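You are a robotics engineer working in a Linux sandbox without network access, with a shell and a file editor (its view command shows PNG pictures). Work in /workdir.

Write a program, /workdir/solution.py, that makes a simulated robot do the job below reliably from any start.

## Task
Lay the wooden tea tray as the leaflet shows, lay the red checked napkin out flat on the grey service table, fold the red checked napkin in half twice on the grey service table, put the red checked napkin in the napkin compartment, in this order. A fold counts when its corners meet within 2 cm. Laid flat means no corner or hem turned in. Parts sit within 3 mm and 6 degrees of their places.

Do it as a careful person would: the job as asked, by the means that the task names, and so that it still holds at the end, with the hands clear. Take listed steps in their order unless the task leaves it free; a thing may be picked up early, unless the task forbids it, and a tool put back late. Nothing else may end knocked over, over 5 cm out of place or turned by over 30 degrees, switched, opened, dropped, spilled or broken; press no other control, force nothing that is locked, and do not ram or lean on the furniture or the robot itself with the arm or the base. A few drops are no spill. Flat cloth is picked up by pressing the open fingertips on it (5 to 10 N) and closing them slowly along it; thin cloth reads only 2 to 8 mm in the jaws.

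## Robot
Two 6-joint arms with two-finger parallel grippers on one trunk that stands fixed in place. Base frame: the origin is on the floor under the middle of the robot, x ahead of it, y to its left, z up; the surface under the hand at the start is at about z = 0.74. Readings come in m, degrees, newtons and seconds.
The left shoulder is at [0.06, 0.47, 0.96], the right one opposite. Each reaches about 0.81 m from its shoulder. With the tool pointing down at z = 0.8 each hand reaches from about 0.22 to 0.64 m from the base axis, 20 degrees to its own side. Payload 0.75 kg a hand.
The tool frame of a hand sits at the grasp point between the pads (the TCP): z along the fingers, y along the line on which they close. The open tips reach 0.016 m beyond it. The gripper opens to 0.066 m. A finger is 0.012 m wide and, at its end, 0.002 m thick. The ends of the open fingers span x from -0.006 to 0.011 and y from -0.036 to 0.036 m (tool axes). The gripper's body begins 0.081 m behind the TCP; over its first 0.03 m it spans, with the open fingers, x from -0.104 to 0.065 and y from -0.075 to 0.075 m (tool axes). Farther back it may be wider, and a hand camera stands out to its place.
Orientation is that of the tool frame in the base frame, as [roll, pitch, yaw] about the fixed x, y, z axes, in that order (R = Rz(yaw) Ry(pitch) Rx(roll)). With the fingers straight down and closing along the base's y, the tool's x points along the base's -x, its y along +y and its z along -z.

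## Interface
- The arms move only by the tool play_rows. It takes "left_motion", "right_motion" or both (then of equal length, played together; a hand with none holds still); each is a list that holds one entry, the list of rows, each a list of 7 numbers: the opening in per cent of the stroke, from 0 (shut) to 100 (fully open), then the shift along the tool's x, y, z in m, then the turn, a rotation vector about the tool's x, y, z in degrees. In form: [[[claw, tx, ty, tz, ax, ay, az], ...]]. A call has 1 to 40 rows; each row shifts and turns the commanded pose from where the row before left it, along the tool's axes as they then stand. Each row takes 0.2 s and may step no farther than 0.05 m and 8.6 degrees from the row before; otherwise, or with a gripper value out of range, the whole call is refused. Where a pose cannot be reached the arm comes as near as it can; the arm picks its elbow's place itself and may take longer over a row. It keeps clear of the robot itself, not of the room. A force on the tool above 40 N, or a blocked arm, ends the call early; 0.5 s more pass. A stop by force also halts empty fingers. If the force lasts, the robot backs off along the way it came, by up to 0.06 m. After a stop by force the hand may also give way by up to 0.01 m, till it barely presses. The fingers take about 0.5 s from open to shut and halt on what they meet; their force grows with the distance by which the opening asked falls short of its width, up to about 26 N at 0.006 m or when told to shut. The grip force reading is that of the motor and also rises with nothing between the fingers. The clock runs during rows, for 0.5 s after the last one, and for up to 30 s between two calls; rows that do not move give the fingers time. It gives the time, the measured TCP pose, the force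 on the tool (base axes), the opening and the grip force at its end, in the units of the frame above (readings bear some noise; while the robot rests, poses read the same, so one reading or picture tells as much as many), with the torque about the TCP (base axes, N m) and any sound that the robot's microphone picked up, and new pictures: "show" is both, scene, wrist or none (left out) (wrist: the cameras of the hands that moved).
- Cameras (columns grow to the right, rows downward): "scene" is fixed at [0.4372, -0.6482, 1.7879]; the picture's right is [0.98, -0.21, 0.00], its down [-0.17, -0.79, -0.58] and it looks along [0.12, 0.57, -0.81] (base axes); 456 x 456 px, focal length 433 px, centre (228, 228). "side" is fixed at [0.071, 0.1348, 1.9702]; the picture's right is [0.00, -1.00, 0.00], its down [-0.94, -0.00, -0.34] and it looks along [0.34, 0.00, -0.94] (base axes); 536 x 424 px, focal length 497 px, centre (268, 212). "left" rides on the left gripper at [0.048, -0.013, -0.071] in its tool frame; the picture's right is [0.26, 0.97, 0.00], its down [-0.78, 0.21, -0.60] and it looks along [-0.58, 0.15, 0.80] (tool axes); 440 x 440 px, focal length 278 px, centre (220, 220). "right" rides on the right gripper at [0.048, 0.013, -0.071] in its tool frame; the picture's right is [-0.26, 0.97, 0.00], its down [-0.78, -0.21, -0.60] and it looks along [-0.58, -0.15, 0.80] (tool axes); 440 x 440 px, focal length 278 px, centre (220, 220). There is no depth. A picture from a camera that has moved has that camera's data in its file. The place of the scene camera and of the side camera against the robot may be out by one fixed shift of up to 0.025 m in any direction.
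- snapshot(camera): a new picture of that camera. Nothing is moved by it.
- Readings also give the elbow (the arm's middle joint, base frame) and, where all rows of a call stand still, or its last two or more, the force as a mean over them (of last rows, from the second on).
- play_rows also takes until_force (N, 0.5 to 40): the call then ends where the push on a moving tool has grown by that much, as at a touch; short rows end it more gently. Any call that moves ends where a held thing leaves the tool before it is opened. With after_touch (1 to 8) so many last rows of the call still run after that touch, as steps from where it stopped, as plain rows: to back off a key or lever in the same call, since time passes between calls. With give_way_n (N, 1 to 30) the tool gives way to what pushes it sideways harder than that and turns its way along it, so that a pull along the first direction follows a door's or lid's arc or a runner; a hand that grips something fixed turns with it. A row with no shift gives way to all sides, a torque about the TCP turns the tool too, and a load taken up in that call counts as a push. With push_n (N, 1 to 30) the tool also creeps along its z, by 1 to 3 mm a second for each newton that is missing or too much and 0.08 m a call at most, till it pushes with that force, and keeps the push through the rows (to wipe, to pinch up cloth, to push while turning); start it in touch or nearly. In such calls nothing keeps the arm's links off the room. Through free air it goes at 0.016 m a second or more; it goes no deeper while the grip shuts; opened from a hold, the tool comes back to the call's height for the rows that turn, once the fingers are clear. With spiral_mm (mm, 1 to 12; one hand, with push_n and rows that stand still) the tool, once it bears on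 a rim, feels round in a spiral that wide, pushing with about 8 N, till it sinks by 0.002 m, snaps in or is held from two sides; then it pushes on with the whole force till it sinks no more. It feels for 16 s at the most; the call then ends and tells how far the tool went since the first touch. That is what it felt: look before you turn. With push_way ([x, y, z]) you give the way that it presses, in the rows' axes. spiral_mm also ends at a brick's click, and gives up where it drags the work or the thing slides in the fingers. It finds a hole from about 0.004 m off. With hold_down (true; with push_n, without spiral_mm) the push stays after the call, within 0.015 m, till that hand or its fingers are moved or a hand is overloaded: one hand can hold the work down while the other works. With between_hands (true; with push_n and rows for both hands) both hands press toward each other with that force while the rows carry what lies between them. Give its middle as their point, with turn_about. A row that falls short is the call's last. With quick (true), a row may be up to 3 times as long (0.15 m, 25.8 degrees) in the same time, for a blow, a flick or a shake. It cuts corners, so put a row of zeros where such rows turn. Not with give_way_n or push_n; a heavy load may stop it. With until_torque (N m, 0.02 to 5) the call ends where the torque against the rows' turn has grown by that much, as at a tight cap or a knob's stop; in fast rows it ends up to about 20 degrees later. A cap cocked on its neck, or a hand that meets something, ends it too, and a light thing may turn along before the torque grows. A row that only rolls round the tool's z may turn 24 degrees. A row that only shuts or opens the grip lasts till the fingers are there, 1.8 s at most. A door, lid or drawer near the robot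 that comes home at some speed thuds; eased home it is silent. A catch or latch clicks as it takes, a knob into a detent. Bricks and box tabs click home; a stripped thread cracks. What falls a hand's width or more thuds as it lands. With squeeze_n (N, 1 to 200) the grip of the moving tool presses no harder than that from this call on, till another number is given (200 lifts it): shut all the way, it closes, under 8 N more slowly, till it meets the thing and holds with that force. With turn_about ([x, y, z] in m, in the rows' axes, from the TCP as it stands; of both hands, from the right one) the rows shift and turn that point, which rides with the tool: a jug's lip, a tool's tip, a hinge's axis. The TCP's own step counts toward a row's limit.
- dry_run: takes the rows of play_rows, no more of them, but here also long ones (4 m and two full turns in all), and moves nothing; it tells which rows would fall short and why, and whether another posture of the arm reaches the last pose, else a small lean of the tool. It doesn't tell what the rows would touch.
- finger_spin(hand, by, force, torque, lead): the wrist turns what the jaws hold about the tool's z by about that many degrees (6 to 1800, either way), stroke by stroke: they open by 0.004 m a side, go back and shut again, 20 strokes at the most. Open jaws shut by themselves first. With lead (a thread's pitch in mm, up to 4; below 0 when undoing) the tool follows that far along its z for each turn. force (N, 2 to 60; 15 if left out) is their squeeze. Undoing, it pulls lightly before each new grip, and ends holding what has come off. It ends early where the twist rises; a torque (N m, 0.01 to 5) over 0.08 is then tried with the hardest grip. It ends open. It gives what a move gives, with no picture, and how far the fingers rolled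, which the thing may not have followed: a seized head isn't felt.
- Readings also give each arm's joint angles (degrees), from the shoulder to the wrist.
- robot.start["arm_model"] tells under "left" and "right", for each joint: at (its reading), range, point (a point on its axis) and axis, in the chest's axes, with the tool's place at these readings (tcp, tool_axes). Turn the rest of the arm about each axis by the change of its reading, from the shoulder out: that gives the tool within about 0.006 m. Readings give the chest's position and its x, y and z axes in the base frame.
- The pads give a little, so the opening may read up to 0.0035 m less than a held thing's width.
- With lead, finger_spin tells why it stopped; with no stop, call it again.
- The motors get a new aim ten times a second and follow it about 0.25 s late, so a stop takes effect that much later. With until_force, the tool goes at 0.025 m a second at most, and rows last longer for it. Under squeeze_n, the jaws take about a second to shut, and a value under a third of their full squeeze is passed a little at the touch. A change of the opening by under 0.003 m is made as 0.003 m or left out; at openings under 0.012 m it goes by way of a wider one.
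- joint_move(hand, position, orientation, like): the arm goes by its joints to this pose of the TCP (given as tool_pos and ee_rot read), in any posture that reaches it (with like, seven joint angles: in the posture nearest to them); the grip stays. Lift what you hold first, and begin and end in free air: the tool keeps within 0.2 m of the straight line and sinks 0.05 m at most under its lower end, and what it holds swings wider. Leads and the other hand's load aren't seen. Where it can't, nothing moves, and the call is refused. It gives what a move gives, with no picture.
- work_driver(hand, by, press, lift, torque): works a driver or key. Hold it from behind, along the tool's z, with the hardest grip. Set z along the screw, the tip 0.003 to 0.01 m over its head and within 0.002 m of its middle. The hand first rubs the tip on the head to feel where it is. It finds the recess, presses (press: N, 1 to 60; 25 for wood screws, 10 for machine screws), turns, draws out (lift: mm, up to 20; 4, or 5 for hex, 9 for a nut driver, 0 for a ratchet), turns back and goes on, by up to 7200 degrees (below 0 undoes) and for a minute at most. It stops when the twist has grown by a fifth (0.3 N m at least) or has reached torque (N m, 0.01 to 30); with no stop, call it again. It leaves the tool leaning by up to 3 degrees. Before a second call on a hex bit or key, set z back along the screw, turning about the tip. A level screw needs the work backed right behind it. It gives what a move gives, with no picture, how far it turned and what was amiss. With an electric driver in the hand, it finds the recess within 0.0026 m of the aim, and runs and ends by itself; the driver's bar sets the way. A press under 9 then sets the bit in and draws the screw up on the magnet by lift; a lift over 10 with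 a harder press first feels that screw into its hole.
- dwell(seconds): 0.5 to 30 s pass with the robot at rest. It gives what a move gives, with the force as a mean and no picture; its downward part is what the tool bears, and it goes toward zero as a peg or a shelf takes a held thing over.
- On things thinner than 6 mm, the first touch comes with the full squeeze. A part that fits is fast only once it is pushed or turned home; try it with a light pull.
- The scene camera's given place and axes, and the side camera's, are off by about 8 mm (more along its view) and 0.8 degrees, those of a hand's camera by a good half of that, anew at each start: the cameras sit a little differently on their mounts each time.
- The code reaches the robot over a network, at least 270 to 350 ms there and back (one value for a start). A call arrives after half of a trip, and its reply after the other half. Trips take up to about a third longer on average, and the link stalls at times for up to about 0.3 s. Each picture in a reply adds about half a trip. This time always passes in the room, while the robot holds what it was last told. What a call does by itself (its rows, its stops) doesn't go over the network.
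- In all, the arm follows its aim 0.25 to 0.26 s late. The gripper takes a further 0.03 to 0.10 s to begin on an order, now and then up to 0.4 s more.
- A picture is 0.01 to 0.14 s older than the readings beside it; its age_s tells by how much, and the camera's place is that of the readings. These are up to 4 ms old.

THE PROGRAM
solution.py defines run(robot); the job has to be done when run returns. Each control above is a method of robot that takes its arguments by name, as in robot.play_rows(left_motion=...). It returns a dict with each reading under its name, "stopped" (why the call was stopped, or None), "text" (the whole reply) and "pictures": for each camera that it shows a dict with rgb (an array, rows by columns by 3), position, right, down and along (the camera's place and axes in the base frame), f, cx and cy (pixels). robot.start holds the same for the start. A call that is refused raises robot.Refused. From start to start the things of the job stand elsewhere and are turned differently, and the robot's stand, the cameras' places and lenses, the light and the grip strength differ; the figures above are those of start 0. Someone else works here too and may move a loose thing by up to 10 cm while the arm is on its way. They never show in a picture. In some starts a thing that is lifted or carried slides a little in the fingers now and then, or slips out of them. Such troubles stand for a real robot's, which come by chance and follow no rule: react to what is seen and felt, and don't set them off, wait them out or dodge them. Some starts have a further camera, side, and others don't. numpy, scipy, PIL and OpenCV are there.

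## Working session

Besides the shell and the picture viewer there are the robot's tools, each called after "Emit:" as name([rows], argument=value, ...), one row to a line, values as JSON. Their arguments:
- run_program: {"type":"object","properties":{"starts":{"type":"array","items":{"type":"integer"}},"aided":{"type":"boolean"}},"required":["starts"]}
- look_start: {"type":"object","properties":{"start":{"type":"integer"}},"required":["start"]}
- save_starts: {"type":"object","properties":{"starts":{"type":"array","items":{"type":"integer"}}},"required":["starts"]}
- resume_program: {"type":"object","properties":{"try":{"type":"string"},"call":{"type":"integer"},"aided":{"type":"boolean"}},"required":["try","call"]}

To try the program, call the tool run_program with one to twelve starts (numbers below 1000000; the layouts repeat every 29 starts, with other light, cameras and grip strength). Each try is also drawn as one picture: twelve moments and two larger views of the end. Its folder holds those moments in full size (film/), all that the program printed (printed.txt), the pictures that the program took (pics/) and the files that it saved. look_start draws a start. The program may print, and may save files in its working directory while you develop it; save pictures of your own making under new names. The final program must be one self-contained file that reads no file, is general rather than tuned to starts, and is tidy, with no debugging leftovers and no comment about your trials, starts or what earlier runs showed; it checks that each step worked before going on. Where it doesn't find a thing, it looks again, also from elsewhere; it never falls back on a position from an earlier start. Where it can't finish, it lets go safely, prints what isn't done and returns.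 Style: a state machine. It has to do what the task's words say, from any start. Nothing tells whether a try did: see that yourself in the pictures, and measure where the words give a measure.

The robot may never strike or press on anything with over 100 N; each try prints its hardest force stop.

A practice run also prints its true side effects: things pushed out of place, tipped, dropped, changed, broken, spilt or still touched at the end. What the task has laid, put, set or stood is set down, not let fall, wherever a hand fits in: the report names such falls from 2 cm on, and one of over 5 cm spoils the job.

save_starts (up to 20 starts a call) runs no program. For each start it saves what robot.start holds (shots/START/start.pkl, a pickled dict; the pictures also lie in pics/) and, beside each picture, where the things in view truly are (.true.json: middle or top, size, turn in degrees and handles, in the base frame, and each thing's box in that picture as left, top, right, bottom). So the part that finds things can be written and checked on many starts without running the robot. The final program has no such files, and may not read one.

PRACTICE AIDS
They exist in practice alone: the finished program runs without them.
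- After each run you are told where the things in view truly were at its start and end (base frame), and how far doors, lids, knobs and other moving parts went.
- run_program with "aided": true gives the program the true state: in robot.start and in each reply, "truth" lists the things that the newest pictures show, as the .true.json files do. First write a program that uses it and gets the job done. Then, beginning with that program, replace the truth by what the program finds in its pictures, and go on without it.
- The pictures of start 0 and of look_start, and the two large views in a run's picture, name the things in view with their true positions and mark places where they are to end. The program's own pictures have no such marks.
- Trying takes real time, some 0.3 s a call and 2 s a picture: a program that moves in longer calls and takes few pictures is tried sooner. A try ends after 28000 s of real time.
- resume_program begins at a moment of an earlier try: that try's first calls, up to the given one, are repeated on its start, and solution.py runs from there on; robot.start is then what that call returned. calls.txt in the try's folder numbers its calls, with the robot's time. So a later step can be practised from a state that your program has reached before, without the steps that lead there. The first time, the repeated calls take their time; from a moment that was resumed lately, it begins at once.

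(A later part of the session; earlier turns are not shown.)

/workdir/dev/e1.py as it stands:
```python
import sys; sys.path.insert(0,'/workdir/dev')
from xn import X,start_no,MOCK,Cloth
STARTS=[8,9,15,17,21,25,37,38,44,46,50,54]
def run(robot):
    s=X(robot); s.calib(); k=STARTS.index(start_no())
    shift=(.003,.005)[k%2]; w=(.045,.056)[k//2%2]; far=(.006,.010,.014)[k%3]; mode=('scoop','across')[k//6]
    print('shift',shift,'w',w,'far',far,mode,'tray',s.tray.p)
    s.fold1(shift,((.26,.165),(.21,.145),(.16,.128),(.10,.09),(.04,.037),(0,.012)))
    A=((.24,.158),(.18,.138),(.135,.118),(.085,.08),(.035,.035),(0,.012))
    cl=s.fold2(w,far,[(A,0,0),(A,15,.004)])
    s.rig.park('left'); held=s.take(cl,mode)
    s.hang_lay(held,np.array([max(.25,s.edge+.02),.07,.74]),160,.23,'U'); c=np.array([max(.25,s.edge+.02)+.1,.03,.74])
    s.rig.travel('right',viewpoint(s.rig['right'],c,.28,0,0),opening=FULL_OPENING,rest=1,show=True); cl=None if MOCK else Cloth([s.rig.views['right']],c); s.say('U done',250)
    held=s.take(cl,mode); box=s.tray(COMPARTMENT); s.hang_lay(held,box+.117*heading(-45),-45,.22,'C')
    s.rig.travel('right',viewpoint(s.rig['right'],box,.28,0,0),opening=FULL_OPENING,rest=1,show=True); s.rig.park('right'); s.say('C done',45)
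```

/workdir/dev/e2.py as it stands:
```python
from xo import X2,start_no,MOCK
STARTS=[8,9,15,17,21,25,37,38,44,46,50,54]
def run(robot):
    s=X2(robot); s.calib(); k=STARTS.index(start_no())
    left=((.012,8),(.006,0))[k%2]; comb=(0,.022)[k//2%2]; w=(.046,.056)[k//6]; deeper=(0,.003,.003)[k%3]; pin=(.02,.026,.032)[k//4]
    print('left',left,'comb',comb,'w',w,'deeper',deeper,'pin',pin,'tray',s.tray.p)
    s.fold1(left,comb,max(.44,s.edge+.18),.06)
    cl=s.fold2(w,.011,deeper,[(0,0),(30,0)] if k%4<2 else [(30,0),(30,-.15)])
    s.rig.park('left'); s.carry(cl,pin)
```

View /workdir/view/a.png

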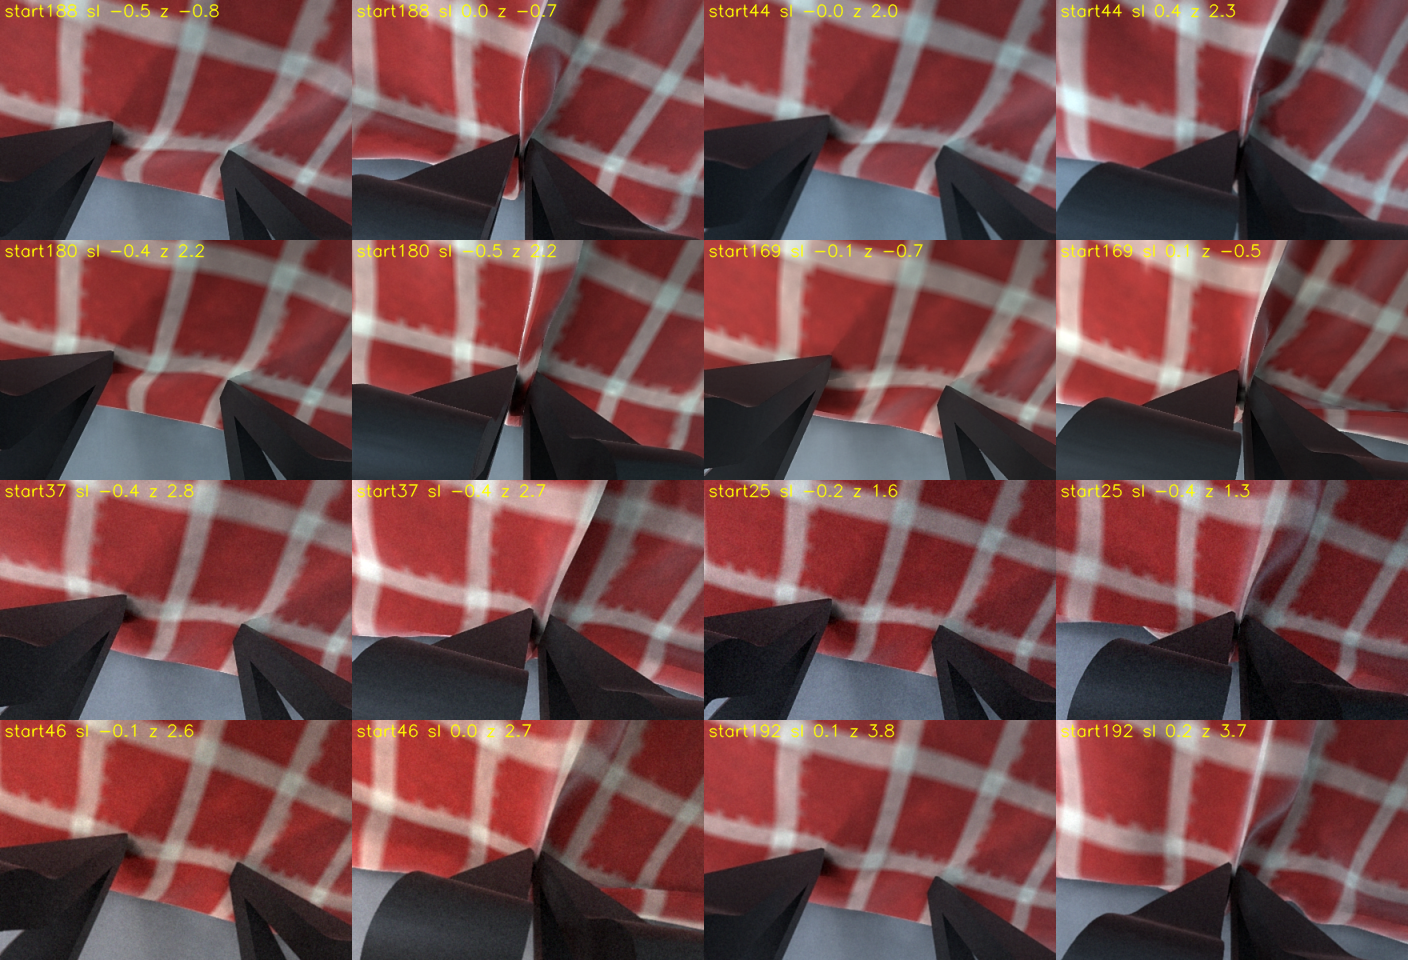

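```bash
cd /workdir/dev; for r in 026 027 028 029 030 031 032 033; do echo "#### $r"; for d in $(ls -d /workdir/runs/${r}_start*); do head -1 $d/out.txt | grep -v -e '^  ' -e '^F1' | cut -c1-30 | tr '\n' ' '; grep -h 'F2 strip' $d/out.txt | head -1 | sed 's/.*F2 strip/st/; s/land.*seen/seen/; s/ len.*//' | tr '\n' ' '; grep -h 'F2 done' $d/out.txt | head -1 | sed 's/F2 done *//; s/ Z.*//; s/ z .*//; s/  */ /g; s/[012]-[23] /| /g'; done; done 2>/dev/null | cut -c1-140 | head -110
```

```text
#### 026
bias (-0.002, -0.003) roll 5 p st 16 leans (4, 18) geo -3 1 seen -1,-2 along 0,1 shut -2,2 w 22 29 | -14,-4 | -5,-5 | 7,12 max 26
bias (0, 0) roll 30 pin 0.034  st 15 leans (6, 16) geo -2 4 seen 1,0 along 1,-2 shut -2,2 w 17 22 | -59,6 | 11,89 | -149,-50 max 157
bias (0, -0.003) roll 30 pin 0 st 15 leans (4, 18) geo -3 0 seen 2,-2 along -1,2 shut -2,-1 w 16 35 | -42,-5 | -43,49 | -74,-13 max 122
bias (-0.002, -0.003) roll 30  st 14 leans (4, 18) geo -6 0 seen -1,-3 along -1,1 shut -4,3 w 18 27 | -41,1 | -115,23 | -32,41 max 160
bias (0, 0) roll 5 pin 0.042 t st 16 leans (4, 18) geo -2 3 seen 2,1 along 0,1 shut 0,4 w 16 38 | -4,-16 | -9,-1 | 10,-34 max 35
bias (0, -0.003) roll 5 pin 0. st 14 leans (6, 18) geo -2 3 seen 1,-1 along -2,1 shut 0,1 w 17 48 | -10,-10 | -3,-3 | 5,1 max 19
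bias (-0.002, -0.003) roll 5 p st 8 leans (4, 18) geo -3 2 seen 0,-3 along 0,1 shut -2,2 w 16 30 | -11,-23 | -2,-11 | 5,-5 max 25
bias (0, 0) roll 30 pin 0.042  st 8 leans (4, 16) geo -1 5 seen 2,0 along 2,1 shut -2,2 w 16 33 | -31,3 | -89,42 | 9,-11 max 98
bias (0, -0.003) roll 30 pin 0 st 12 leans (4, 18) geo -3 0 seen 2,-1 along 1,0 shut -3,5 w 16 22 | -33,2 | -71,-7 | -65,27 max 137
bias (-0.002, -0.003) roll 30  st 15 leans (4, 18) geo -6 -1 seen 0,-4 along 1,1 shut -1,3 w 18 31 | -12,-7 | -9,10 | 6,5 max 25
bias (0, 0) roll 5 pin 0.034 t st 15 leans (4, 18) geo -1 2 seen 2,1 along 1,2 shut -4,1 w 34 23 | -4,-11 | -5,-9 | 14,8 max 26
bias (0, -0.003) roll 5 pin 0. st 16 leans (4, 18) geo 0 2 seen 2,-3 along 1,0 shut 1,2 w 16 36 | -8,-15 | 0,-8 | 3,4 max 22
#### 027
heel -0.0045 roll (5, 35) c 0. st 16 leans (4, 18) geo -3 1 seen 1,0 along 0,1 shut -1,1 w 16 26 | -9,-8 | 4,13 | 2,-11 max 18
heel -0.006 roll (5, 35) c 0.0 st 14 leans (4, 16) geo -1 4 seen 4,-2 along -1,1 shut -2,-1 w 22 34 | -5,-11 | -1,-7 | 3,4 max 17
heel -0.0045 roll (5, 5) c 0.0 st 15 leans (4, 18) geo -4 0 seen 1,-2 along -1,1 shut 0,0 w 16 0 heel -0.006 roll (5, 5) c 0.05 st 16 leans 
heel -0.0045 roll (5, 35) c 0. st 15 leans (4, 18) geo -2 3 seen 1,-3 along 0,0 shut 0,-2 w 16 26 | -6,-11 | -1,-6 | 4,0 max 15
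heel -0.006 roll (5, 35) c 0.0 st 12 leans (4, 18) geo -2 4 seen 1,0 along 0,-1 shut -1,1 w 18 0 heel -0.0045 roll (5, 5) c 0.0 st 15 leans 
heel -0.006 roll (5, 5) c 0.04 st 15 leans (4, 18) geo 0 4 seen 3,-3 along 1,0 shut 0,1 w 17 23 | 1,-17 | 4,-2 | 6,-8 max 17
heel -0.0045 roll (5, 35) c 0. st 12 leans (4, 18) geo -3 0 seen 1,1 along 1,0 shut -2,3 w 16 2 heel -0.006 roll (5, 35) c 0.0 st 16 leans (
heel -0.0045 roll (5, 5) c 0.0 st 15 leans (4, 16) geo 0 2 seen 3,1 along 0,0 shut -1,2 w 21 40 | -8,-20 | -5,-1 | 4,-12 max 22
heel -0.006 roll (5, 5) c 0.08 st 15 leans (4, 16) geo 0 1 seen 1,-2 along 0,0 shut -4,-1 w 16 36 | 2,-14 | 1,0 | 23,0 max 28
#### 028
B tension 0.005 low 0.015 st 16 along 1,1 shut -5,3 w 51 45 | -9,-18 | -1,-7 | 0,10 max 29
C tension 0.005 low 0.015 st 14 along 0,1 shut 0,3 w 42 34 | -9,-15 | -3,6 | 3,-12 max 17
B tension 0 low 0.03 st 15 along -1,0 shut -1,-1 w 43 11 24 | -16,-15 | -1,-1 | -58,-69 max 92
C tension 0 low 0.03 st 15 along -2,1 shut -1,4 w 42 6 39 | -1,-2 | 16,6 | -44,-82 max 93
B tension 0.005 low 0.03 st 15 along 1,1 shut 0,1 w 26 26 | -5,-15 | 1,-1 | 0,-14 max 16
C tension 0.005 low 0.03 st 12 along 0,-1 shut -2,1 w 46 36 | -2,-14 | -2,-4 | 7,-12 max 17
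B tension 0 low 0.015 st 15 along 1,3 shut 1,0 w 32 36 | -9,-16 | -4,2 | 3,-22 max 22
C tension 0 low 0.015 st 15 along 1,1 shut 1,2 w 61 44 | -6,-21 | -1,-2 | 6,6 max 30
B tension 0.005 low 0.015 st 14 along 2,-1 shut -1,4 w 16 36 | -1,-9 | -4,-7 | 8,-4 max 12
C tension 0.005 low 0.015 st 15 along 2,-1 shut -4,3 w 47 26 | -5,-11 | -1,0 | 8,-12 max 14
B tension 0 low 0.015 st 16 along 1,1 shut -2,4 w 42 44 | -6,-13 | -6,-2 | 4,-6 max 14
C tension 0 low 0.015 st 16 along -1,1 shut -2,4 w 64 36 | -4,-10 | -12,-4 | 8,-19 max 23
#### 029
bias 0.006 spread 0.04 pin 0.0 st 14 seen 7,-2 along 1,2 shut -2,1 w 22 35 | -5,-10 | -5,-5 | 5,-29 max 34
bias 0 spread 0 pin 0.026 st 16 seen 2,-1 along -2,-1 shut 1,0 w 76 36 | -11,-15 | -7,11 | 7,-37 max 38
bias 0.003 spread 0 pin 0.026 st 14 seen 4,-1 along 2,2 shut -3,0 w 16 43 | -6,-15 | 0,-8 | 4,-4 max 16
bias 0.006 spread 0 pin 0.026 st 16 seen 6,-1 along -1,1 shut -2,3 w 54 48 | -4,-16 | -6,-4 | 8,-28 max 32
bias 0 spread 0.055 pin 0.034 st 15 seen 2,-1 along -1,0 shut -1,4 w 51 42 | -10,-15 | -5,-10 | 2,-2 max 18
bias 0.003 spread 0.055 pin 0. st 14 seen 4,-2 along 1,2 shut -1,0 w 60 52 | -8,-20 | -11,-3 | 7,-22 max 25
bias 0.006 spread 0.055 pin 0. st 14 seen 8,-2 along 0,0 shut 0,0 w 27 32 | -4,-11 | -15,-10 | 6,-32 max 43
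bias 0 spread 0.04 pin 0.026 st 14 seen 1,-1 along 0,0 shut -2,0 w 65 19 | -20,-23 | 18,2 | -2,13 max 52
bias 0.003 spread 0.04 pin 0.0 st 14 seen 4,0 along 1,0 shut -3,3 w 62 0 bias 0.006 spread 0.04 pin 0.0 st 15 seen 11,4 along 1,3 shut 0,4 w
bias 0 spread 0.04 pin 0.034 st 16 seen 6,0 along 3,0 shut 2,0 w 43 44 | 9,-9 | -7,1 | 17,-17 max 24
bias 0.003 spread 0.04 pin 0.0 st 16 seen 4,1 along 0,0 shut -1,2 w 20 36 | -7,-13 | -4,1 | 2,-4 max 15
#### 030
far 0.016 shift (0.005, 0.001) st 16 seen -1,3 along -1,0 shut -3,1 w 38 35 | 48,100 | 88,92 | -57,18 max 133
far 0.021 shift (0.005, 0.001) far 0.004 shift (0.003, 0.003) st 15 seen 4,-2 along -1,0 shut 0,1 w 27 35 | -3,-14 | 3,-3 | 4,17 max 32
far 0.011 shift (0.003, 0.003) st 15 seen 3,3 along 0,0 shut 1,2 w 18 30 | -15,57 | -38,-8 | -2,21 max 59
far 0.016 shift (0.003, 0.003) st 16 seen -2,0 along -2,0 shut 0,0 w 26 48 | -8,-6 | -6,4 | 6,3 max 17
far 0.021 shift (0.003, 0.003) st 14 seen -2,-2 along 0,0 shut 0,0 w 43 48 | -5,-8 | -4,12 | 2,2 max 22
far 0.004 shift (0, 0) st 16 seen 1,-1 along 1,0 shut -4,1 w 18 37 | 27,158 | -119,-38 | -1,19 max 230
far 0.011 shift (0, 0) st 15 seen 1,0 along 0,2 shut 1,2 w 17 50 | -34,-40 | -8,-70 | 4,10 max 74
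far 0.016 shift (0, 0) st 14 seen 0,-1 along 0,0 shut 1,2 w 18 40 | 1,-18 | -1,7 | 12,-14 max 18
far 0.021 shift (0, 0) st 15 seen -3,-3 along 0,3 shut -1,1 w 26 26 | -1,1 | -8,11 | 3,20 max 31
far 0.004 shift (0.005, 0.001) st 16 seen 1,-1 along 1,-1 shut -1,-2 w 36 29 | -5,-19 | -1,-16 | 1,12 max 32
far 0.011 shift (0.005, 0.001) st 16 seen 0,-2 along 0,2 shut -1,1 w 44 32 | -4,66 | -6,35 | 9,-9 max 77
#### 031
far 0.018 anchor 0 flat 1 st 15 seen -2,-1 along 0,1 shut -1,4 w 45 22 | -4,-8 | -4,8 | 8,-7 max 12
far 0.007 anchor 1 flat 1 st 15 seen 4,-1 along -2,0 shut -2,0 w 67 39 | -5,-9 | 2,-8 | 0,5 max 15
far 0.014 anchor 0 flat 0 st 15 seen 5,3 along 1,3 shut -1,4 w 78 19 | -27,43 | 0,22 | 22,-28 max 86
far 0.018 anchor 1 flat 0 st 15 seen -2,-1 along -2,1 shut -1,3 w 30 30 | -9,-8 | -4,8 | 2,-3 max 15
far 0.007 anchor 0 flat 1 far 0.014 anchor 1 flat 1 st 15 seen -1,2 along -1,-1 shut 2,1 w 43 37 | -9,-6 | -4,-1 | 4,-20 max 21
far 0.018 anchor 0 flat 0 st 12 seen -1,-2 along 1,-1 shut -4,-2 w 22 36 | -4,-3 | -2,4 | 2,0 max 8
far 0.007 anchor 1 flat 0 st 15 seen 2,-2 along 1,1 shut -1,1 w 32 46 | -7,-16 | -2,-4 | 2,4 max 22
far 0.014 anchor 0 flat 1 st 14 seen 1,1 along 1,1 shut -1,2 w 110 106 | -7,-3 | -3,0 | 3,5 max 13
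far 0.018 anchor 1 flat 1 st 16 seen -2,-4 along 1,3 shut -2,-1 w 49 49 | -8,-8 | -7,-2 | -1,6 max 16
far 0.007 anchor 0 flat 0 st 16 seen 4,2 along -1,2 shut -1,3 w 61 36 | -8,-11 | -4,4 | 3,-9 max 14
far 0.014 anchor 1 flat 0 st 15 seen 1,-1 along -1,-1 shut 1,0 w 32 40 | -18,-20 | -2,13 | 2,0 max 38
#### 032
back crease 0.008 loose 0.028  st 0 seen 0,9 along -41,4 shut 22,4 w 19 22 back crease 0.017 loose 0.028  st 0 seen 0,2 along -2,1 shut 3,4 
back crease 0.008 loose 0.021  st 0 seen -1,-1 along 1,2 shut -2,2 w 22 41 | 5,-220 | 42,-192 | 6,-14 max 220
back crease 0.017 loose 0.021  st 0 seen 1,2 along -3,1 shut 1,4 w 36 30 | -20,-192 | 42,-226 | 4,-9 max 241
back crease 0.008 loose 0.028  st 0 seen 3,-3 along 0,2 shut 2,2 w 74 38 | 17,-9 | -2,-1 | 21,-22 max 30
back crease 0.017 loose 0.028  st 0 seen 0,4 along 1,0 shut -4,4 w 17 22 | -41,-154 | 22,-224 | 0,-5 max 230
back crease 0.008 loose 0.021  st 0 seen -2,1 along 1,1 shut 0,3 w 24 25 | -17,-161 | 49,-175 | 7,-8 max 191
back crease 0.017 loose 0.021  st 0 seen 3,0 along 0,2 shut -1,1 w 48 22 | 9,-5 | 4,-27 | 7,-14 max 42
back crease 0.008 loose 0.028  st 0 seen -1,-1 along -1,2 shut -3,1 w 20 40 | 70,-119 | 53,-174 | 19,-30 max 216
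back crease 0.017 loose 0.028  st 0 seen 0,1 along 3,1 shut 0,3 w 117 101 | 1,-157 | 33,-212 | 1,-8 max 225
back crease 0.008 loose 0.021  st 0 seen -2,1 along 1,2 shut 0,3 w 43 40 | -23,-142 | 56,-190 | 3,28 max 198
back crease 0.017 loose 0.021  st 0 seen -2,1 along 1,1 shut -2,1 w 24 20 | -35,-145 | 41,-235 | 2,-3 max 242
#### 033
shovel 0.014 st 16 seen -3,0 along 1,0 shut -2,-2 w 42 38 | -10,-5 | 3,-5 | -1,14 max 21
pleat 0.014 st 14 seen -3,-1 along 0,1 shut -1,-1 w 31 34 | -8,-11 | -3,7 | 1,7 max 26
scoop 0.012 st 15 seen 1,-5 along 0,2 shut -4,1 w 19 35 | -4,0 | -4,6 | 4,-2 max 8
shovel 0.014 st 12 seen -4,2 along -1,1 shut -1,-1 w 21 30 | 17,-25 | 5,-2 | 21,-12 max 30
pleat 0.014 st 15 seen -3,2 along -1,3 shut -1,-1 w 22 51 | -6,-10 | -3,3 | 3,4 max 18
scoop 0.012 st 14 seen -2,0 along 0,-1 shut 0,0 w 46 52 | -5,-12 | -2,3 | 3,-7 max 13
shovel 0.014 st 18 seen -4,0 along 0,0 shut -2,0 w 16 43 | -4,6 | 0,5 | -1,11 max 16
pleat 0.014 st 14 seen -3,-2 along 2,2 shut 0,0 w 36 22 | -8,-2 | -2,0 | 3,-5 max 11
scoop 0.012 st 12 seen -4,0 along 0,1 shut 0,0 w 24 38 | -7,-10 | -3,4 | 5,4 max 20
shovel 0.014 st 16 seen -4,-3 along 1,0 shut -2,-2 w 21 39 | -4,-5 | -1,8 | 0,5 max 18
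pleat 0.014 st 15 seen -3,2 along -2,1 shut 1,-1 w 65 36 | -5,-7 | -15,-2 | 3,-5 max 15
scoop 0.012 st 16 seen -3,-1 along -2,2 shut 0,-1 w 24 32 | -5,9 | -8,3 | 4,-1 max 13
```

```bash
cd /workdir/dev; grep -h "pinch2(" e1.py e2.py xu.py xv.py xt.py | cut -c1-200; for r in 029 030 031 032; do d=$(ls -d /workdir/runs/${r}_start* | head -1); ls $d; break; done
```

```text
    def pinch2(s,w,far,heel,push=6,bias=(0,0),slow=8):
calls.txt
film
film.png
log.pkl
out.txt
pics
printed.txt
solution.py
```

```bash
cd /workdir/dev; wc -l src/*.py; cat build.py; cat n1.py; cat dv.py
```

```text
  100 src/a_base.py
  145 src/b_edges.py
   46 src/c_fingers.py
  201 src/d_arms.py
  113 src/e_tray.py
  122 src/f_napkin.py
   16 src/g_folding.py
  137 src/h_parts.py
  134 src/i_handling.py
  254 src/j_tea.py
  170 src/k_cloth.py
  291 src/l_folder.py
  204 src/y_job.py
 1933 total
"""build.py [dev [extra.py]] : joins src/*.py into ../solution.py"""
import glob,sys,re
s=''.join(open(f).read() for f in sorted(glob.glob('/workdir/dev/src/*.py')))
if len(sys.argv)>1:
    if len(sys.argv)>2: s+='\n\n'+open(sys.argv[2]).read()
    s+="\n\nimport sys; sys.path.insert(0,'/workdir/dev')\nfrom harness import wrap as hwrap\nnp.set_printoptions(precision=3,suppress=True,linewidth=200)\nrun=hwrap(run)\n"
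else: s=''.join(l for l in s.splitlines(True) if '# DEV' not in l)
open('/workdir/solution.py','w').write(s); print(len(s.splitlines()),'lines')
exec(open('/workdir/dev/dv.py').read())
DEV.napkin_only=True; DEV.verbose=False
import os,re,glob,pickle,sys
MOCK=os.getcwd()=='/tmp/mock'
def start_no():
    m=re.search(r'start(\d+)',os.getcwd()); return int(m.group(1)) if m else int(sys.argv[1])
def mm(v): return ','.join(str(int(round(x*1000))) for x in v)
class DEV:
    redone=0; want_redo=0; u=0
    napkin_only=False; verbose=True
    @staticmethod
    def begin(job):
        if not DEV.napkin_only: return 'find_tray'
        r=job.rig.robot; tray=stored_calibration(job.rig); S=Survey(job.rig); S.marks=[tray]; job.waiter=Waiter(S); job.folder=Folder(job.rig,job.waiter.room)
        for part,n in zip(PARTS,('small steel teapot','tea infuser','teapot lid','clay cup')):
            if n in r.truth: job.waiter.room.parts[part]=Pose(at_height(r.truth[n]['centre'],TABLE_Z))
        job.waiter.laid=[POT,INFUSER,FILLED_POT,LID,CUP]
        job.rig.follow({h:[HOME[h]] for h in HANDS},opening=FULL_OPENING,step=.045)
        return 'check_flat'
    @staticmethod
    def enter(job,state):
        r=job.rig.robot; r.tag=state
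        if state=='check_second_fold': DEV.u=90
        if state=='take_napkin': DEV.u=180
        if DEV.verbose: print('STATE',state,'t %.0f'%r.last['time'],'n',r.n)
        return state
    @staticmethod
    def seen(f,cloth,n):
        r=f.rig.robot; N=r.truth.get('red checked napkin')
        s='  saw%d c %s yaw %.0f size %s sides %s area %.3f hid %.2f'%(n,mm(cloth.centre[:2]),cloth.yaw,mm(cloth.size),mm(cloth.sides),cloth.area/NAPKIN_SIDE**2,cloth.hidden.mean())
        if N: s+=' | '+DEV.truth(r)
        print(s)
    @staticmethod
    def truth(r):
        N=r.truth['red checked napkin']; C=np.array(N['own_corners']); d=np.linalg.norm(C[:,None]-C,axis=2); P=C@spin(-DEV.u).T
        s='T c %s top %d open %s '%(mm(N['centre'][:2]),round(N['top_z']*1000-740),N['lies_open'])
        if d[0,3]<.2: s+='%s | %s'%(mm((P[0]-P[3])[:2]),mm((P[1]-P[2])[:2]))
        else: s+='sides '+mm([d[k,k-1] for k in range(4)])
        if d[0,1]<.2: s+=' | %s MAX %d'%(mm((P[2]-P[3])[:2]),round(d.max()*1000))
        return s
    @staticmethod
    def say(f,tag):
        r=f.rig.robot; r.tag=tag; r.snapshot(camera='scene')
        if r.truth: print('  ',tag,DEV.truth(r))
    @staticmethod
    def shut(f,span):
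        if span.length<.2: t=f.rig.robot.tag; f.rig.robot.tag='shut2'; f.rig.robot.snapshot(camera='left'); f.rig.robot.tag=t
    @staticmethod
    def redo(span):
        if span.length<.2 and DEV.redone<DEV.want_redo: DEV.redone+=1; return True
def stored_calibration(rig):
    for f in sorted(glob.glob(f'/workdir/runs/*_start{start_no()}/log.pkl'))[::-1]:
        try: n=[e['notes'] for e in pickle.load(open(f,'rb')) if isinstance(e,dict) and 'cal' in e.get('notes',{})][-1]
        except Exception: continue
        for h in HANDS: a=rig[h]; a.offsets,a.shift,p,R=n['cal'][h]; a.mount=Pose(p,R)
        rig.robot.note(cal=n['cal'],tray=n['tray']); return Pose(*n['tray'])
    raise Trouble('no calibration')
```

```bash
cd /workdir/dev; cat src/l_folder.py
```

```text
# ---------------------------------------------------------------- the napkin

AHEAD, LEFTWARD = np.eye(3)[:2]
CORNER_SIGNS = np.array([[1, 1, 0], [-1, 1, 0], [-1, -1, 0], [1, -1, 0]])
FIRST_LAY = ((0.26, 0.165), (0.21, 0.145), (0.16, 0.128), (0.1, 0.09), (0.04, 0.037), (0.0, 0.012))
SECOND_LAY = ((0.232, 0.156), (0.19, 0.146), (0.15, 0.132), (0.11, 0.105), (0.07, 0.07), (0.035, 0.038), (0.0, 0.012))
TILT, FAR_AIM, SHOVEL, CROSSING, REDO = 0.02, -0.0005, 30, 0.06, 0  # DEV


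class Folder:
    """Lays the napkin out, folds it and stows it.

    Each fold is made by pinching the napkin at both ends of its middle line, lifting it till both halves hang
    side by side, and drawing it down onto the table. The middle line runs along one edge of a pale stripe.
    """

    def __init__(self, rig, room):
        self.rig, self.room = rig, room
        self.near = self.spot

    @property
    def spot(self):
        """Where the napkin is laid out: beside the tray, and short of any tea things that still stand beyond."""
        wall = self.room.tray.p[1] + TRAY_HALF[1]
        halfway = [(wall + pose.p[1] - 0.035) / 2 for pose in self.room.parts.values() if pose.p[1] > wall + 0.3]
        return np.array([self.room.tray.p[0] - 0.02, max(min([max(wall + 0.19, 0.05)] + halfway), wall + 0.175), TABLE_Z])

    def through(self, *stations, **options):
        """Takes the hands through stations, each a pose by hand."""
        stopped = self.rig.follow({hand: [station[hand] for station in stations] for hand in stations[0]}, **options)
        print('  ! gap',round(1000*min(map(gap_between,stations)))) if len(stations[0])>1 and min(map(gap_between,stations))<.011 else 0  # DEV
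        if stopped:
            raise Trouble(f"the hands were stopped: {stopped}")

    def survey(self):
        """Looks at the napkin with both hands' cameras, from more places till all of its rim has been seen."""
        views, cloth = [], None
        for aside in ((0, 0), (0.07, 0), (-0.07, 0.02), (0.05, -0.06), (0, 0.15)):
            over = np.clip(self.near + [*aside, 0], [0.33, -0.05, 0], [0.5, 0.25, 1])
            if min(self.rig[hand].pose.p[2] for hand in HANDS) < TRAVEL_HEIGHT - 0.01:
                self.through({hand: self.rig[hand].pose.raised(max(TRAVEL_HEIGHT - self.rig[hand].pose.p[2], 0))
                              for hand in HANDS})
            self.through(Span(over, 90, 0.36, (0, 0)).poses(0.25), opening=FULL_OPENING, step=0.04, rest=1, show=True)
            views += self.rig.views.values()
            with suppress(Trouble):
                cloth = Cloth(views, self.near)
                self.near = cloth.centre
                if cloth.hidden.mean() < 0.01:
                    break
        if cloth is None:
            raise Trouble("the napkin is not in sight")
        DEV.seen(self,cloth,len(views))  # DEV
        return cloth

    def inspect(self, hand, point, z=TABLE_Z):
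        """Looks at the folded napkin with one hand's camera, the other hand out of the way."""
        self.rig.park(OTHER[hand])
        views, cloth = [], None
        for roll in (0, 60, -60):
            self.rig.travel(hand, best_viewpoint(self.rig[hand], self.room, at_height(point, z), 0.25, roll),
                            opening=FULL_OPENING, rest=1, show=True)
            views.append(self.rig.views[hand])
            with suppress(Trouble):
                cloth = Cloth(views, point, 0.2, z + 0.004)
                point = cloth.centre
                if cloth.hidden.mean() < 0.01:
                    break
        if cloth is None:
            raise Trouble("the napkin is not in sight")
        self.near = cloth.centre
        DEV.seen(self,cloth,len(views))  # DEV
        return cloth

    def lies_flat(self, cloth):
        """Whether the napkin lies open and smooth on its spot."""
        pose = cloth.pose
        return (cloth.area > 0.96 * NAPKIN_SIDE ** 2 and cloth.sides.min() > NAPKIN_SIDE - 0.009
                and norm(pose.p - self.spot) < 0.02 and abs(bearing(pose.R[:, 0])) < 5)

    def towing(self, hand, cloth):
        """The way along which a finger of this hand takes a corner on its side to where it belongs.

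        Cloth follows a pull and buckles under a push, so it is the corner that has to go more outwards.
        """
        start, goal, options = cloth.pose, Pose(self.spot), []
        for index in (0, 1) if hand == "left" else (3, 2):
            signs = CORNER_SIGNS[index]
            corner = signs * NAPKIN_SIDE / 2
            slack = start.inverse()(at_height(cloth.corners[index], TABLE_Z)) - corner
            pull = (goal(corner) - start(corner + slack)) @ start.R @ signs
            options += [(pull - 0.5 * sum(inset), corner - signs * [*inset, 0], slack, signs)
                        for inset in product(np.arange(0.03, 0.17, 0.02), (0.026, 0.05, 0.075))]
        for (_, place, slack, signs), lean in product(sorted(options, key=lambda option: -option[0]), (0, 10, -10, 20, -20, 30)):
            points = [Pose(start.p + share * (goal.p - start.p), spin(bearing(start.R[:, 0]) * (1 - share)))
                      (place + (1 - share) * slack + 0.001 * share * signs) for share in (0, 0.33, 0.67, 1)]
            path = [standing_on(point, hand_axes(hand, point, lean)) for point in points]
            if at_ease(hand, path[0].raised(0.04), *path) and not any(self.room.rise(*hand_balls(pose, 0.016)) for pose in path):
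                print('   drag',hand,mm(place[:2]),lean,'by',mm((points[-1]-points[0])[:2]))  # DEV
                return path
        raise Trouble(f"the {hand} hand can't get at the napkin")

    def square_up(self, cloth):
        """Draws the open napkin to its spot, and smooth, under a fingertip of each hand."""
        paths = {hand: self.towing(hand, cloth) for hand in HANDS}
        self.through(*[{hand: paths[hand][0].raised(height) for hand in HANDS} for height in (0.14, 0.05)],
                     opening=0.016, step=0.04)
        pressed = press_down(self.rig, {hand: paths[hand][0] for hand in HANDS}, 3)
        sunk = {hand: self.rig[hand].pose.p[2] - paths[hand][0].p[2] - 0.004 for hand in HANDS}
        self.through(*[{hand: paths[hand][k].raised(sunk[hand]) for hand in HANDS} for k in (1, 2, 3)],
                     step=0.008, rest=1, **pressed)
        self.through(*[{hand: paths[hand][-1].raised(height) for hand in HANDS} for height in (0.02, 0.14)], step=0.02)
        self.near = self.spot

    def look_at_ends(self, span, opening, bands, side):
        """Hovers over both ends of a span. Gives for each the point where the middle line meets the edge,
        and the breadth of the lower layer that lies bare there; the line runs on one `side` of its stripe."""
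        rig = self.rig
        self.through(span.poses(0.12), span.poses(0.055), opening=opening, rest=1, show=True)
        found, views = {}, dict(rig.views)
        for hand in HANDS:
            end, outward, pictures = span.end(hand), span.outward(hand), [views[hand]]
            for aside in (0.025, -0.025, None):
                try:
                    reach, strip = Cloth(pictures, end, 0.1).edge(end, outward, 0.018)
                    break
                except Trouble:
                    if aside is None:
                        raise
                    rig.go(hand, span.pose(hand, 0.08).shifted(aside * outward), rest=1, show=True)
                    pictures.append(rig.views[hand])
            if abs(reach) > 0.03:
                raise Trouble("the napkin is not where it was")
            edge = end + reach * outward
            offset = max((stripe_beside(view, edge, -outward, bands[hand](strip)) for view in pictures),
                         key=lambda stripe: stripe[1])[0]
            found[hand] = edge + offset * np.cross(UP, -outward) + STRIPE_WIDTH / 2 * side, strip
            print('   end',hand,'reach %.1f strip %.1f offset %.1f'%(reach*1000,strip*1000,offset*1000),len(pictures))  # DEV
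        return found

    def pinch(self, span, pressed, sound):
        """Shuts the pressed hands and, if the pinches are sound, lifts them a little; gives the span that they hold."""
        rig = self.rig
        before={h:toe_of(rig[h]) for h in HANDS}  # DEV
        gather(rig, HANDS, pressed)
        print('   shut w',*[round(rig[h].opening*1e4) for h in HANDS],'drift',*['%.1f'%(1000*(toe_of(rig[h])-before[h])@heading(span.bearing+90)) for h in HANDS])  # DEV
        if min(rig[hand].opening for hand in HANDS) < 0.0014 or not sound():
            spread(rig, HANDS, pressed)
            raise Trouble("a pinch hasn't taken the napkin as it should")
        span = span.through(*(toe_of(rig[hand]) for hand in HANDS))
        self.through(span.poses(0.03), opening=0.0, step=0.01)
        self.check_hold(HANDS)
        return span

    def check_hold(self, hands):
        if min(self.rig[hand].opening for hand in hands) < THINNEST_HOLD:
            raise Trouble("the napkin has slipped out of the fingers")

    def release(self, poses, way):
        self.rig.grip(poses, 0.022, 1)
        self.through(*[{hand: pose.shifted(ahead * way + up * UP) for hand, pose in poses.items()}
                       for ahead, up in ((0.012, 0.006), (0.03, 0.025), (0.02, 0.13))], step=0.015)

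    def fold_once(self, cloth):
        """Lays the near half on the far half, with the crease on the far side."""
        rig, pose, opening = self.rig, cloth.pose, 0.045
        span, near = Span(pose.p, bearing(pose.R[:, 1]), NAPKIN_SIDE - 0.03, (0, 8)), -pose.R[:, 0]
        self.through(span.poses(0.2), opening=opening, step=0.045)
        ends = self.look_at_ends(span, opening, {"left": lambda _: (0.01, 0.018), "right": lambda _: (0.004, 0.016)}, near)
        span = span.through(*(ends[hand][0] - 0.012 * span.outward(hand) for hand in HANDS))
        pressed = land(rig, {hand: span.upright(hand) for hand in HANDS}, 6, near,
                       lambda hand: (toe_of(rig[hand]) - span.end(hand)) @ near, {"left": 0.0025, "right": 0.0025})
        span = self.pinch(span, pressed, lambda: True)
        end = replace(span, centre=np.array([max(self.spot[0] - 0.008, 0.44), 0.06, 0]), bearing=90, leans=(2, 20))
        stations = [replace(end, centre=end.centre - back * AHEAD).poses(height) for back, height in FIRST_LAY]
        self.through(replace(span, leans=(4, 18)).poses(0.17), step=0.025)
        self.through({hand: pose.raised(0.012) for hand, pose in stations[0].items()}, stations[0], step=0.025, rest=1)
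        self.through(*stations[1:], step=0.02, rest=1)
        self.release(stations[-1], AHEAD)
        self.near = at_height(end.centre - 0.075 * AHEAD, TABLE_Z)

    def pinch_across(self, cloth, choosy):
        """Pinches the once folded napkin at the middle of its crease and of its open side."""
        rig, pose, opening = self.rig, cloth.pose, 0.05
        far, left = pose.R[:, 0], pose.R[:, 1]
        span = Span(pose.p - 0.003 * far, bearing(far), 0.15, (0, 20), (True, False)).leaning()
        self.through({"left": span.pose("left", 0.16).shifted(np.array([0.02, 0.08, 0])),
                      "right": span.pose("right", 0.16).shifted(-0.06 * LEFTWARD)}, opening=opening, step=0.04)
        ends = self.look_at_ends(span, opening, {"left": lambda _: (0.012, 0.026),
                                                 "right": lambda strip: (strip + 0.011, strip + 0.02)}, left)
        (crease, _), (edge, strip) = ends.values()
        span = span.through(crease - 0.017 * far, edge + (np.clip(strip, 0.01, 0.018) - 0.0015) * far - 0.001 * left).leaning()

        def miss(hand):
            if hand == "right":
                return (toe_of(rig[hand]) - span.end(hand)) @ left
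            offset = stripe_beside(rig.look(hand), toe_of(rig[hand]), -far, (0.022, 0.034))[0]
            return offset - STRIPE_WIDTH / 2 - FAR_AIM

        def sound():
            """Both layers are in the right hand, and the left one has drawn in as much from either side."""
            view, point = rig.look("left"), toe_of(rig["left"])
            stripes = [aside - stripe_beside(view, point + aside * left, -far, (0.012, 0.024), 0.016)[0] for aside in (0.024, -0.03)]
            print('   stripes',mm(stripes))  # DEV
            return not choosy or (rig["right"].opening > 0.0025 and np.allclose(stripes, (0.0183, -0.0258), atol=0.0038))

        pressed = land(rig, {hand: span.upright(hand) for hand in HANDS}, 6, left, miss, {"left": 0.0012, "right": 0.003})
        print('   balanced %.1f %.1f'%(1000*miss('left'),1000*miss('right')),'along',*['%.1f'%(1000*(toe_of(rig[h])-span.end(h))@far) for h in HANDS],span.leans)  # DEV
        return self.pinch(span, pressed, sound)

    def fold_again(self, cloth, choosy):
        """Folds the halves together and lays them down with the spine towards the robot, the crease to the left."""
        span = self.pinch_across(cloth, choosy)
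        end = replace(span, centre=np.array([np.clip(self.spot[0] - 0.048, 0.32, 0.335), 0.07, 0]), bearing=90,
                      length=span.length + 0.002)
        swing = level(end.centre + 0.225 * AHEAD - span.centre)
        self.through(*[replace(span, centre=span.centre + share * swing, length=span.length + 0.002 * share,
                               bearing=span.bearing + share * (90 - span.bearing)).poses(0.18)
                       for share in (0, 0.25, 0.5, 0.75)], step=0.025)
        stations = [{hand: replace(end, centre=end.centre + back * AHEAD)
                     .pose(hand, height + side * TILT / 2 * min(back / 0.11, 1), roll * min(0.5 + k / 8, 1))
                     for hand, side, roll in zip(HANDS, (1, -1), (-5, -25))} for k, (back, height) in enumerate(SECOND_LAY)]
        self.through({hand: pose.raised(0.016) for hand, pose in stations[0].items()}, stations[0], step=0.025, rest=2)
        self.through(*stations[1:], step=0.045, rest=1)
        print('   held w',*[round(self.rig[h].opening*1e4) for h in HANDS])  # DEV
        self.release(stations[-1], -AHEAD)
        self.through({hand: stations[-1][hand].shifted(np.array([0.03, side * 0.12, 0.2]))
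                      for hand, side in zip(HANDS, (1, -1))}, step=0.045)
        self.near = at_height(end.centre + 0.075 * AHEAD, TABLE_Z)

    def wheel(self, cloth, turning):
        """Turns the folded napkin on the table under two pressed fingers, and brings it in line with its compartment."""
        rig, start = self.rig, cloth.centre + 0.003 * UP
        end = at_height(self.room.tray(COMPARTMENT + [-0.006, 0.33, 0]), start[2])
        for forward in (-90, 180, 0, 90):
            path = [reaching("left", start + share * (end - start), facing(forward + share * turning, 0))
                    for share in np.linspace(0, 1, 7)]
            if np.ptp([joints_of("left", pose)[5] for pose in path]) < 150 and at_ease("left", *path):
                break
        rig.park("right")
        rig.travel("left", path[0].raised(0.04), opening=0.062, rest=1)
        pressed = press_down(rig, {"left": path[0]}, 4)
        balance(rig, ["left"], pressed)
        sunk = rig["left"].pose.p[2] - path[0].p[2] - 0.004
        self.through(*[{"left": pose.raised(sunk)} for pose in path[1:]], step=0.012, rest=1, **pressed)
        rig.go("left", path[-1].raised(0.02), path[-1].raised(0.15), step=0.02)
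        self.near = end

    def take_spine(self, cloth):
        """The left hand holds the napkin down while a finger of the right one pushes its spine up into the jaws."""
        rig, arm, opening = self.rig, self.rig["right"], 0.034
        inward = heading(cloth.yaw + 90)
        reaches = [cloth.edge(cloth.centre + along * heading(cloth.yaw), -inward, 0.012)[0] for along in (-0.045, 0, 0.045)]
        spine, forward = cloth.centre - reaches[1] * inward, cloth.yaw + np.degrees((reaches[0] - reaches[2]) / 0.09)
        inward, axes = heading(forward + 90), turn(SHOVEL * heading(forward)) @ facing(forward, 0)
        finger = TIP - [0, opening / 2, 0]
        start = Pose(spine - 0.012 * inward - axes @ finger, axes)
        hold = max((standing_on(spine + 0.125 * inward + 0.004 * UP, facing(*option))
                    for option in product((90, -90), sorted(range(-24, 25, 4), key=abs))),
                   key=lambda pose: (at_ease("left", pose),
                                     min(gap_between({"left": pose, "right": start.shifted(0.03 * inward)}), 0.02)))
        print('   shovel',at_ease('right',start),'gap',round(1000*gap_between({'left':hold,'right':start.shifted(.03*inward)})),'fw %.0f'%forward,np.round(hold.R[:,2],2),np.round(hold.R[:,0],2))  # DEV
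        rig.travel("right", start.raised(0.06).shifted(-0.02 * inward), opening=opening)
        rig.travel("left", hold.raised(0.04), opening=0.05, rest=1)
        rig.grip(["left"], 0.05, 1, hold_down=True, **press_down(rig, {"left": hold}, 5))
        rig.settle({"right": start.raised(0.012)}, within=0.002, tries=2)
        rig.go("right", start.raised(-0.003), step=0.005, rest=1)
        pressed = {"push_n": 2, "push_way": (-axes[2]).tolist()}
        rig.grip(["right"], opening, 2, **pressed)
        stroke = arm.pose.R.T @ inward * ((spine - arm.pose(finger)) @ inward + 0.017)
        rig.play({"right": 6 * [[still(opening)[0], *stroke / 6, 0, 0, 0]] + [still(opening)]}, **pressed)
        print('   in',np.round(1000*(arm.pose(finger)-spine),1))  # DEV
        gather(rig, ["right"], pressed, -axes[:, 1])
        rig.go("left", hold.raised(0.02), hold.raised(0.15).shifted(0.05 * inward), step=0.02)
        point = at_height(arm.pose(TIP) - 0.008 * inward, TABLE_Z + 0.02)
        self.through({"right": reaching("right", point, facing(forward, 0))}, opening=0.0, step=0.008, rest=1)
        print('   spine w',round(arm.opening*1e4))  # DEV
        self.check_hold(["right"])

    def draw_in(self):
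        """Draws the napkin by its spine over the tray's rim and lays it in the compartment."""
        tray = self.room.tray
        axes, inward = facing(bearing(tray.R[:, 0]), 0), tray.R[:, 1]
        stations = [{"right": reaching("right", tray(COMPARTMENT + [-0.006, across, height - TRAY_FLOOR]), axes)}
                    for across, height in ((0.18, CROSSING), (0.08, CROSSING), (0.01, 0.036), (-0.058, 0.018))]
        self.through(*stations, step=0.025, rest=1)
        self.check_hold(["right"])
        self.rig.grip(["right"], 0.022, 2)
        self.through(*[{"right": stations[-1]["right"].shifted(up * UP - 0.018 * inward)} for up in (0.022, 0.12)], step=0.012)
        self.near = tray(COMPARTMENT)
```

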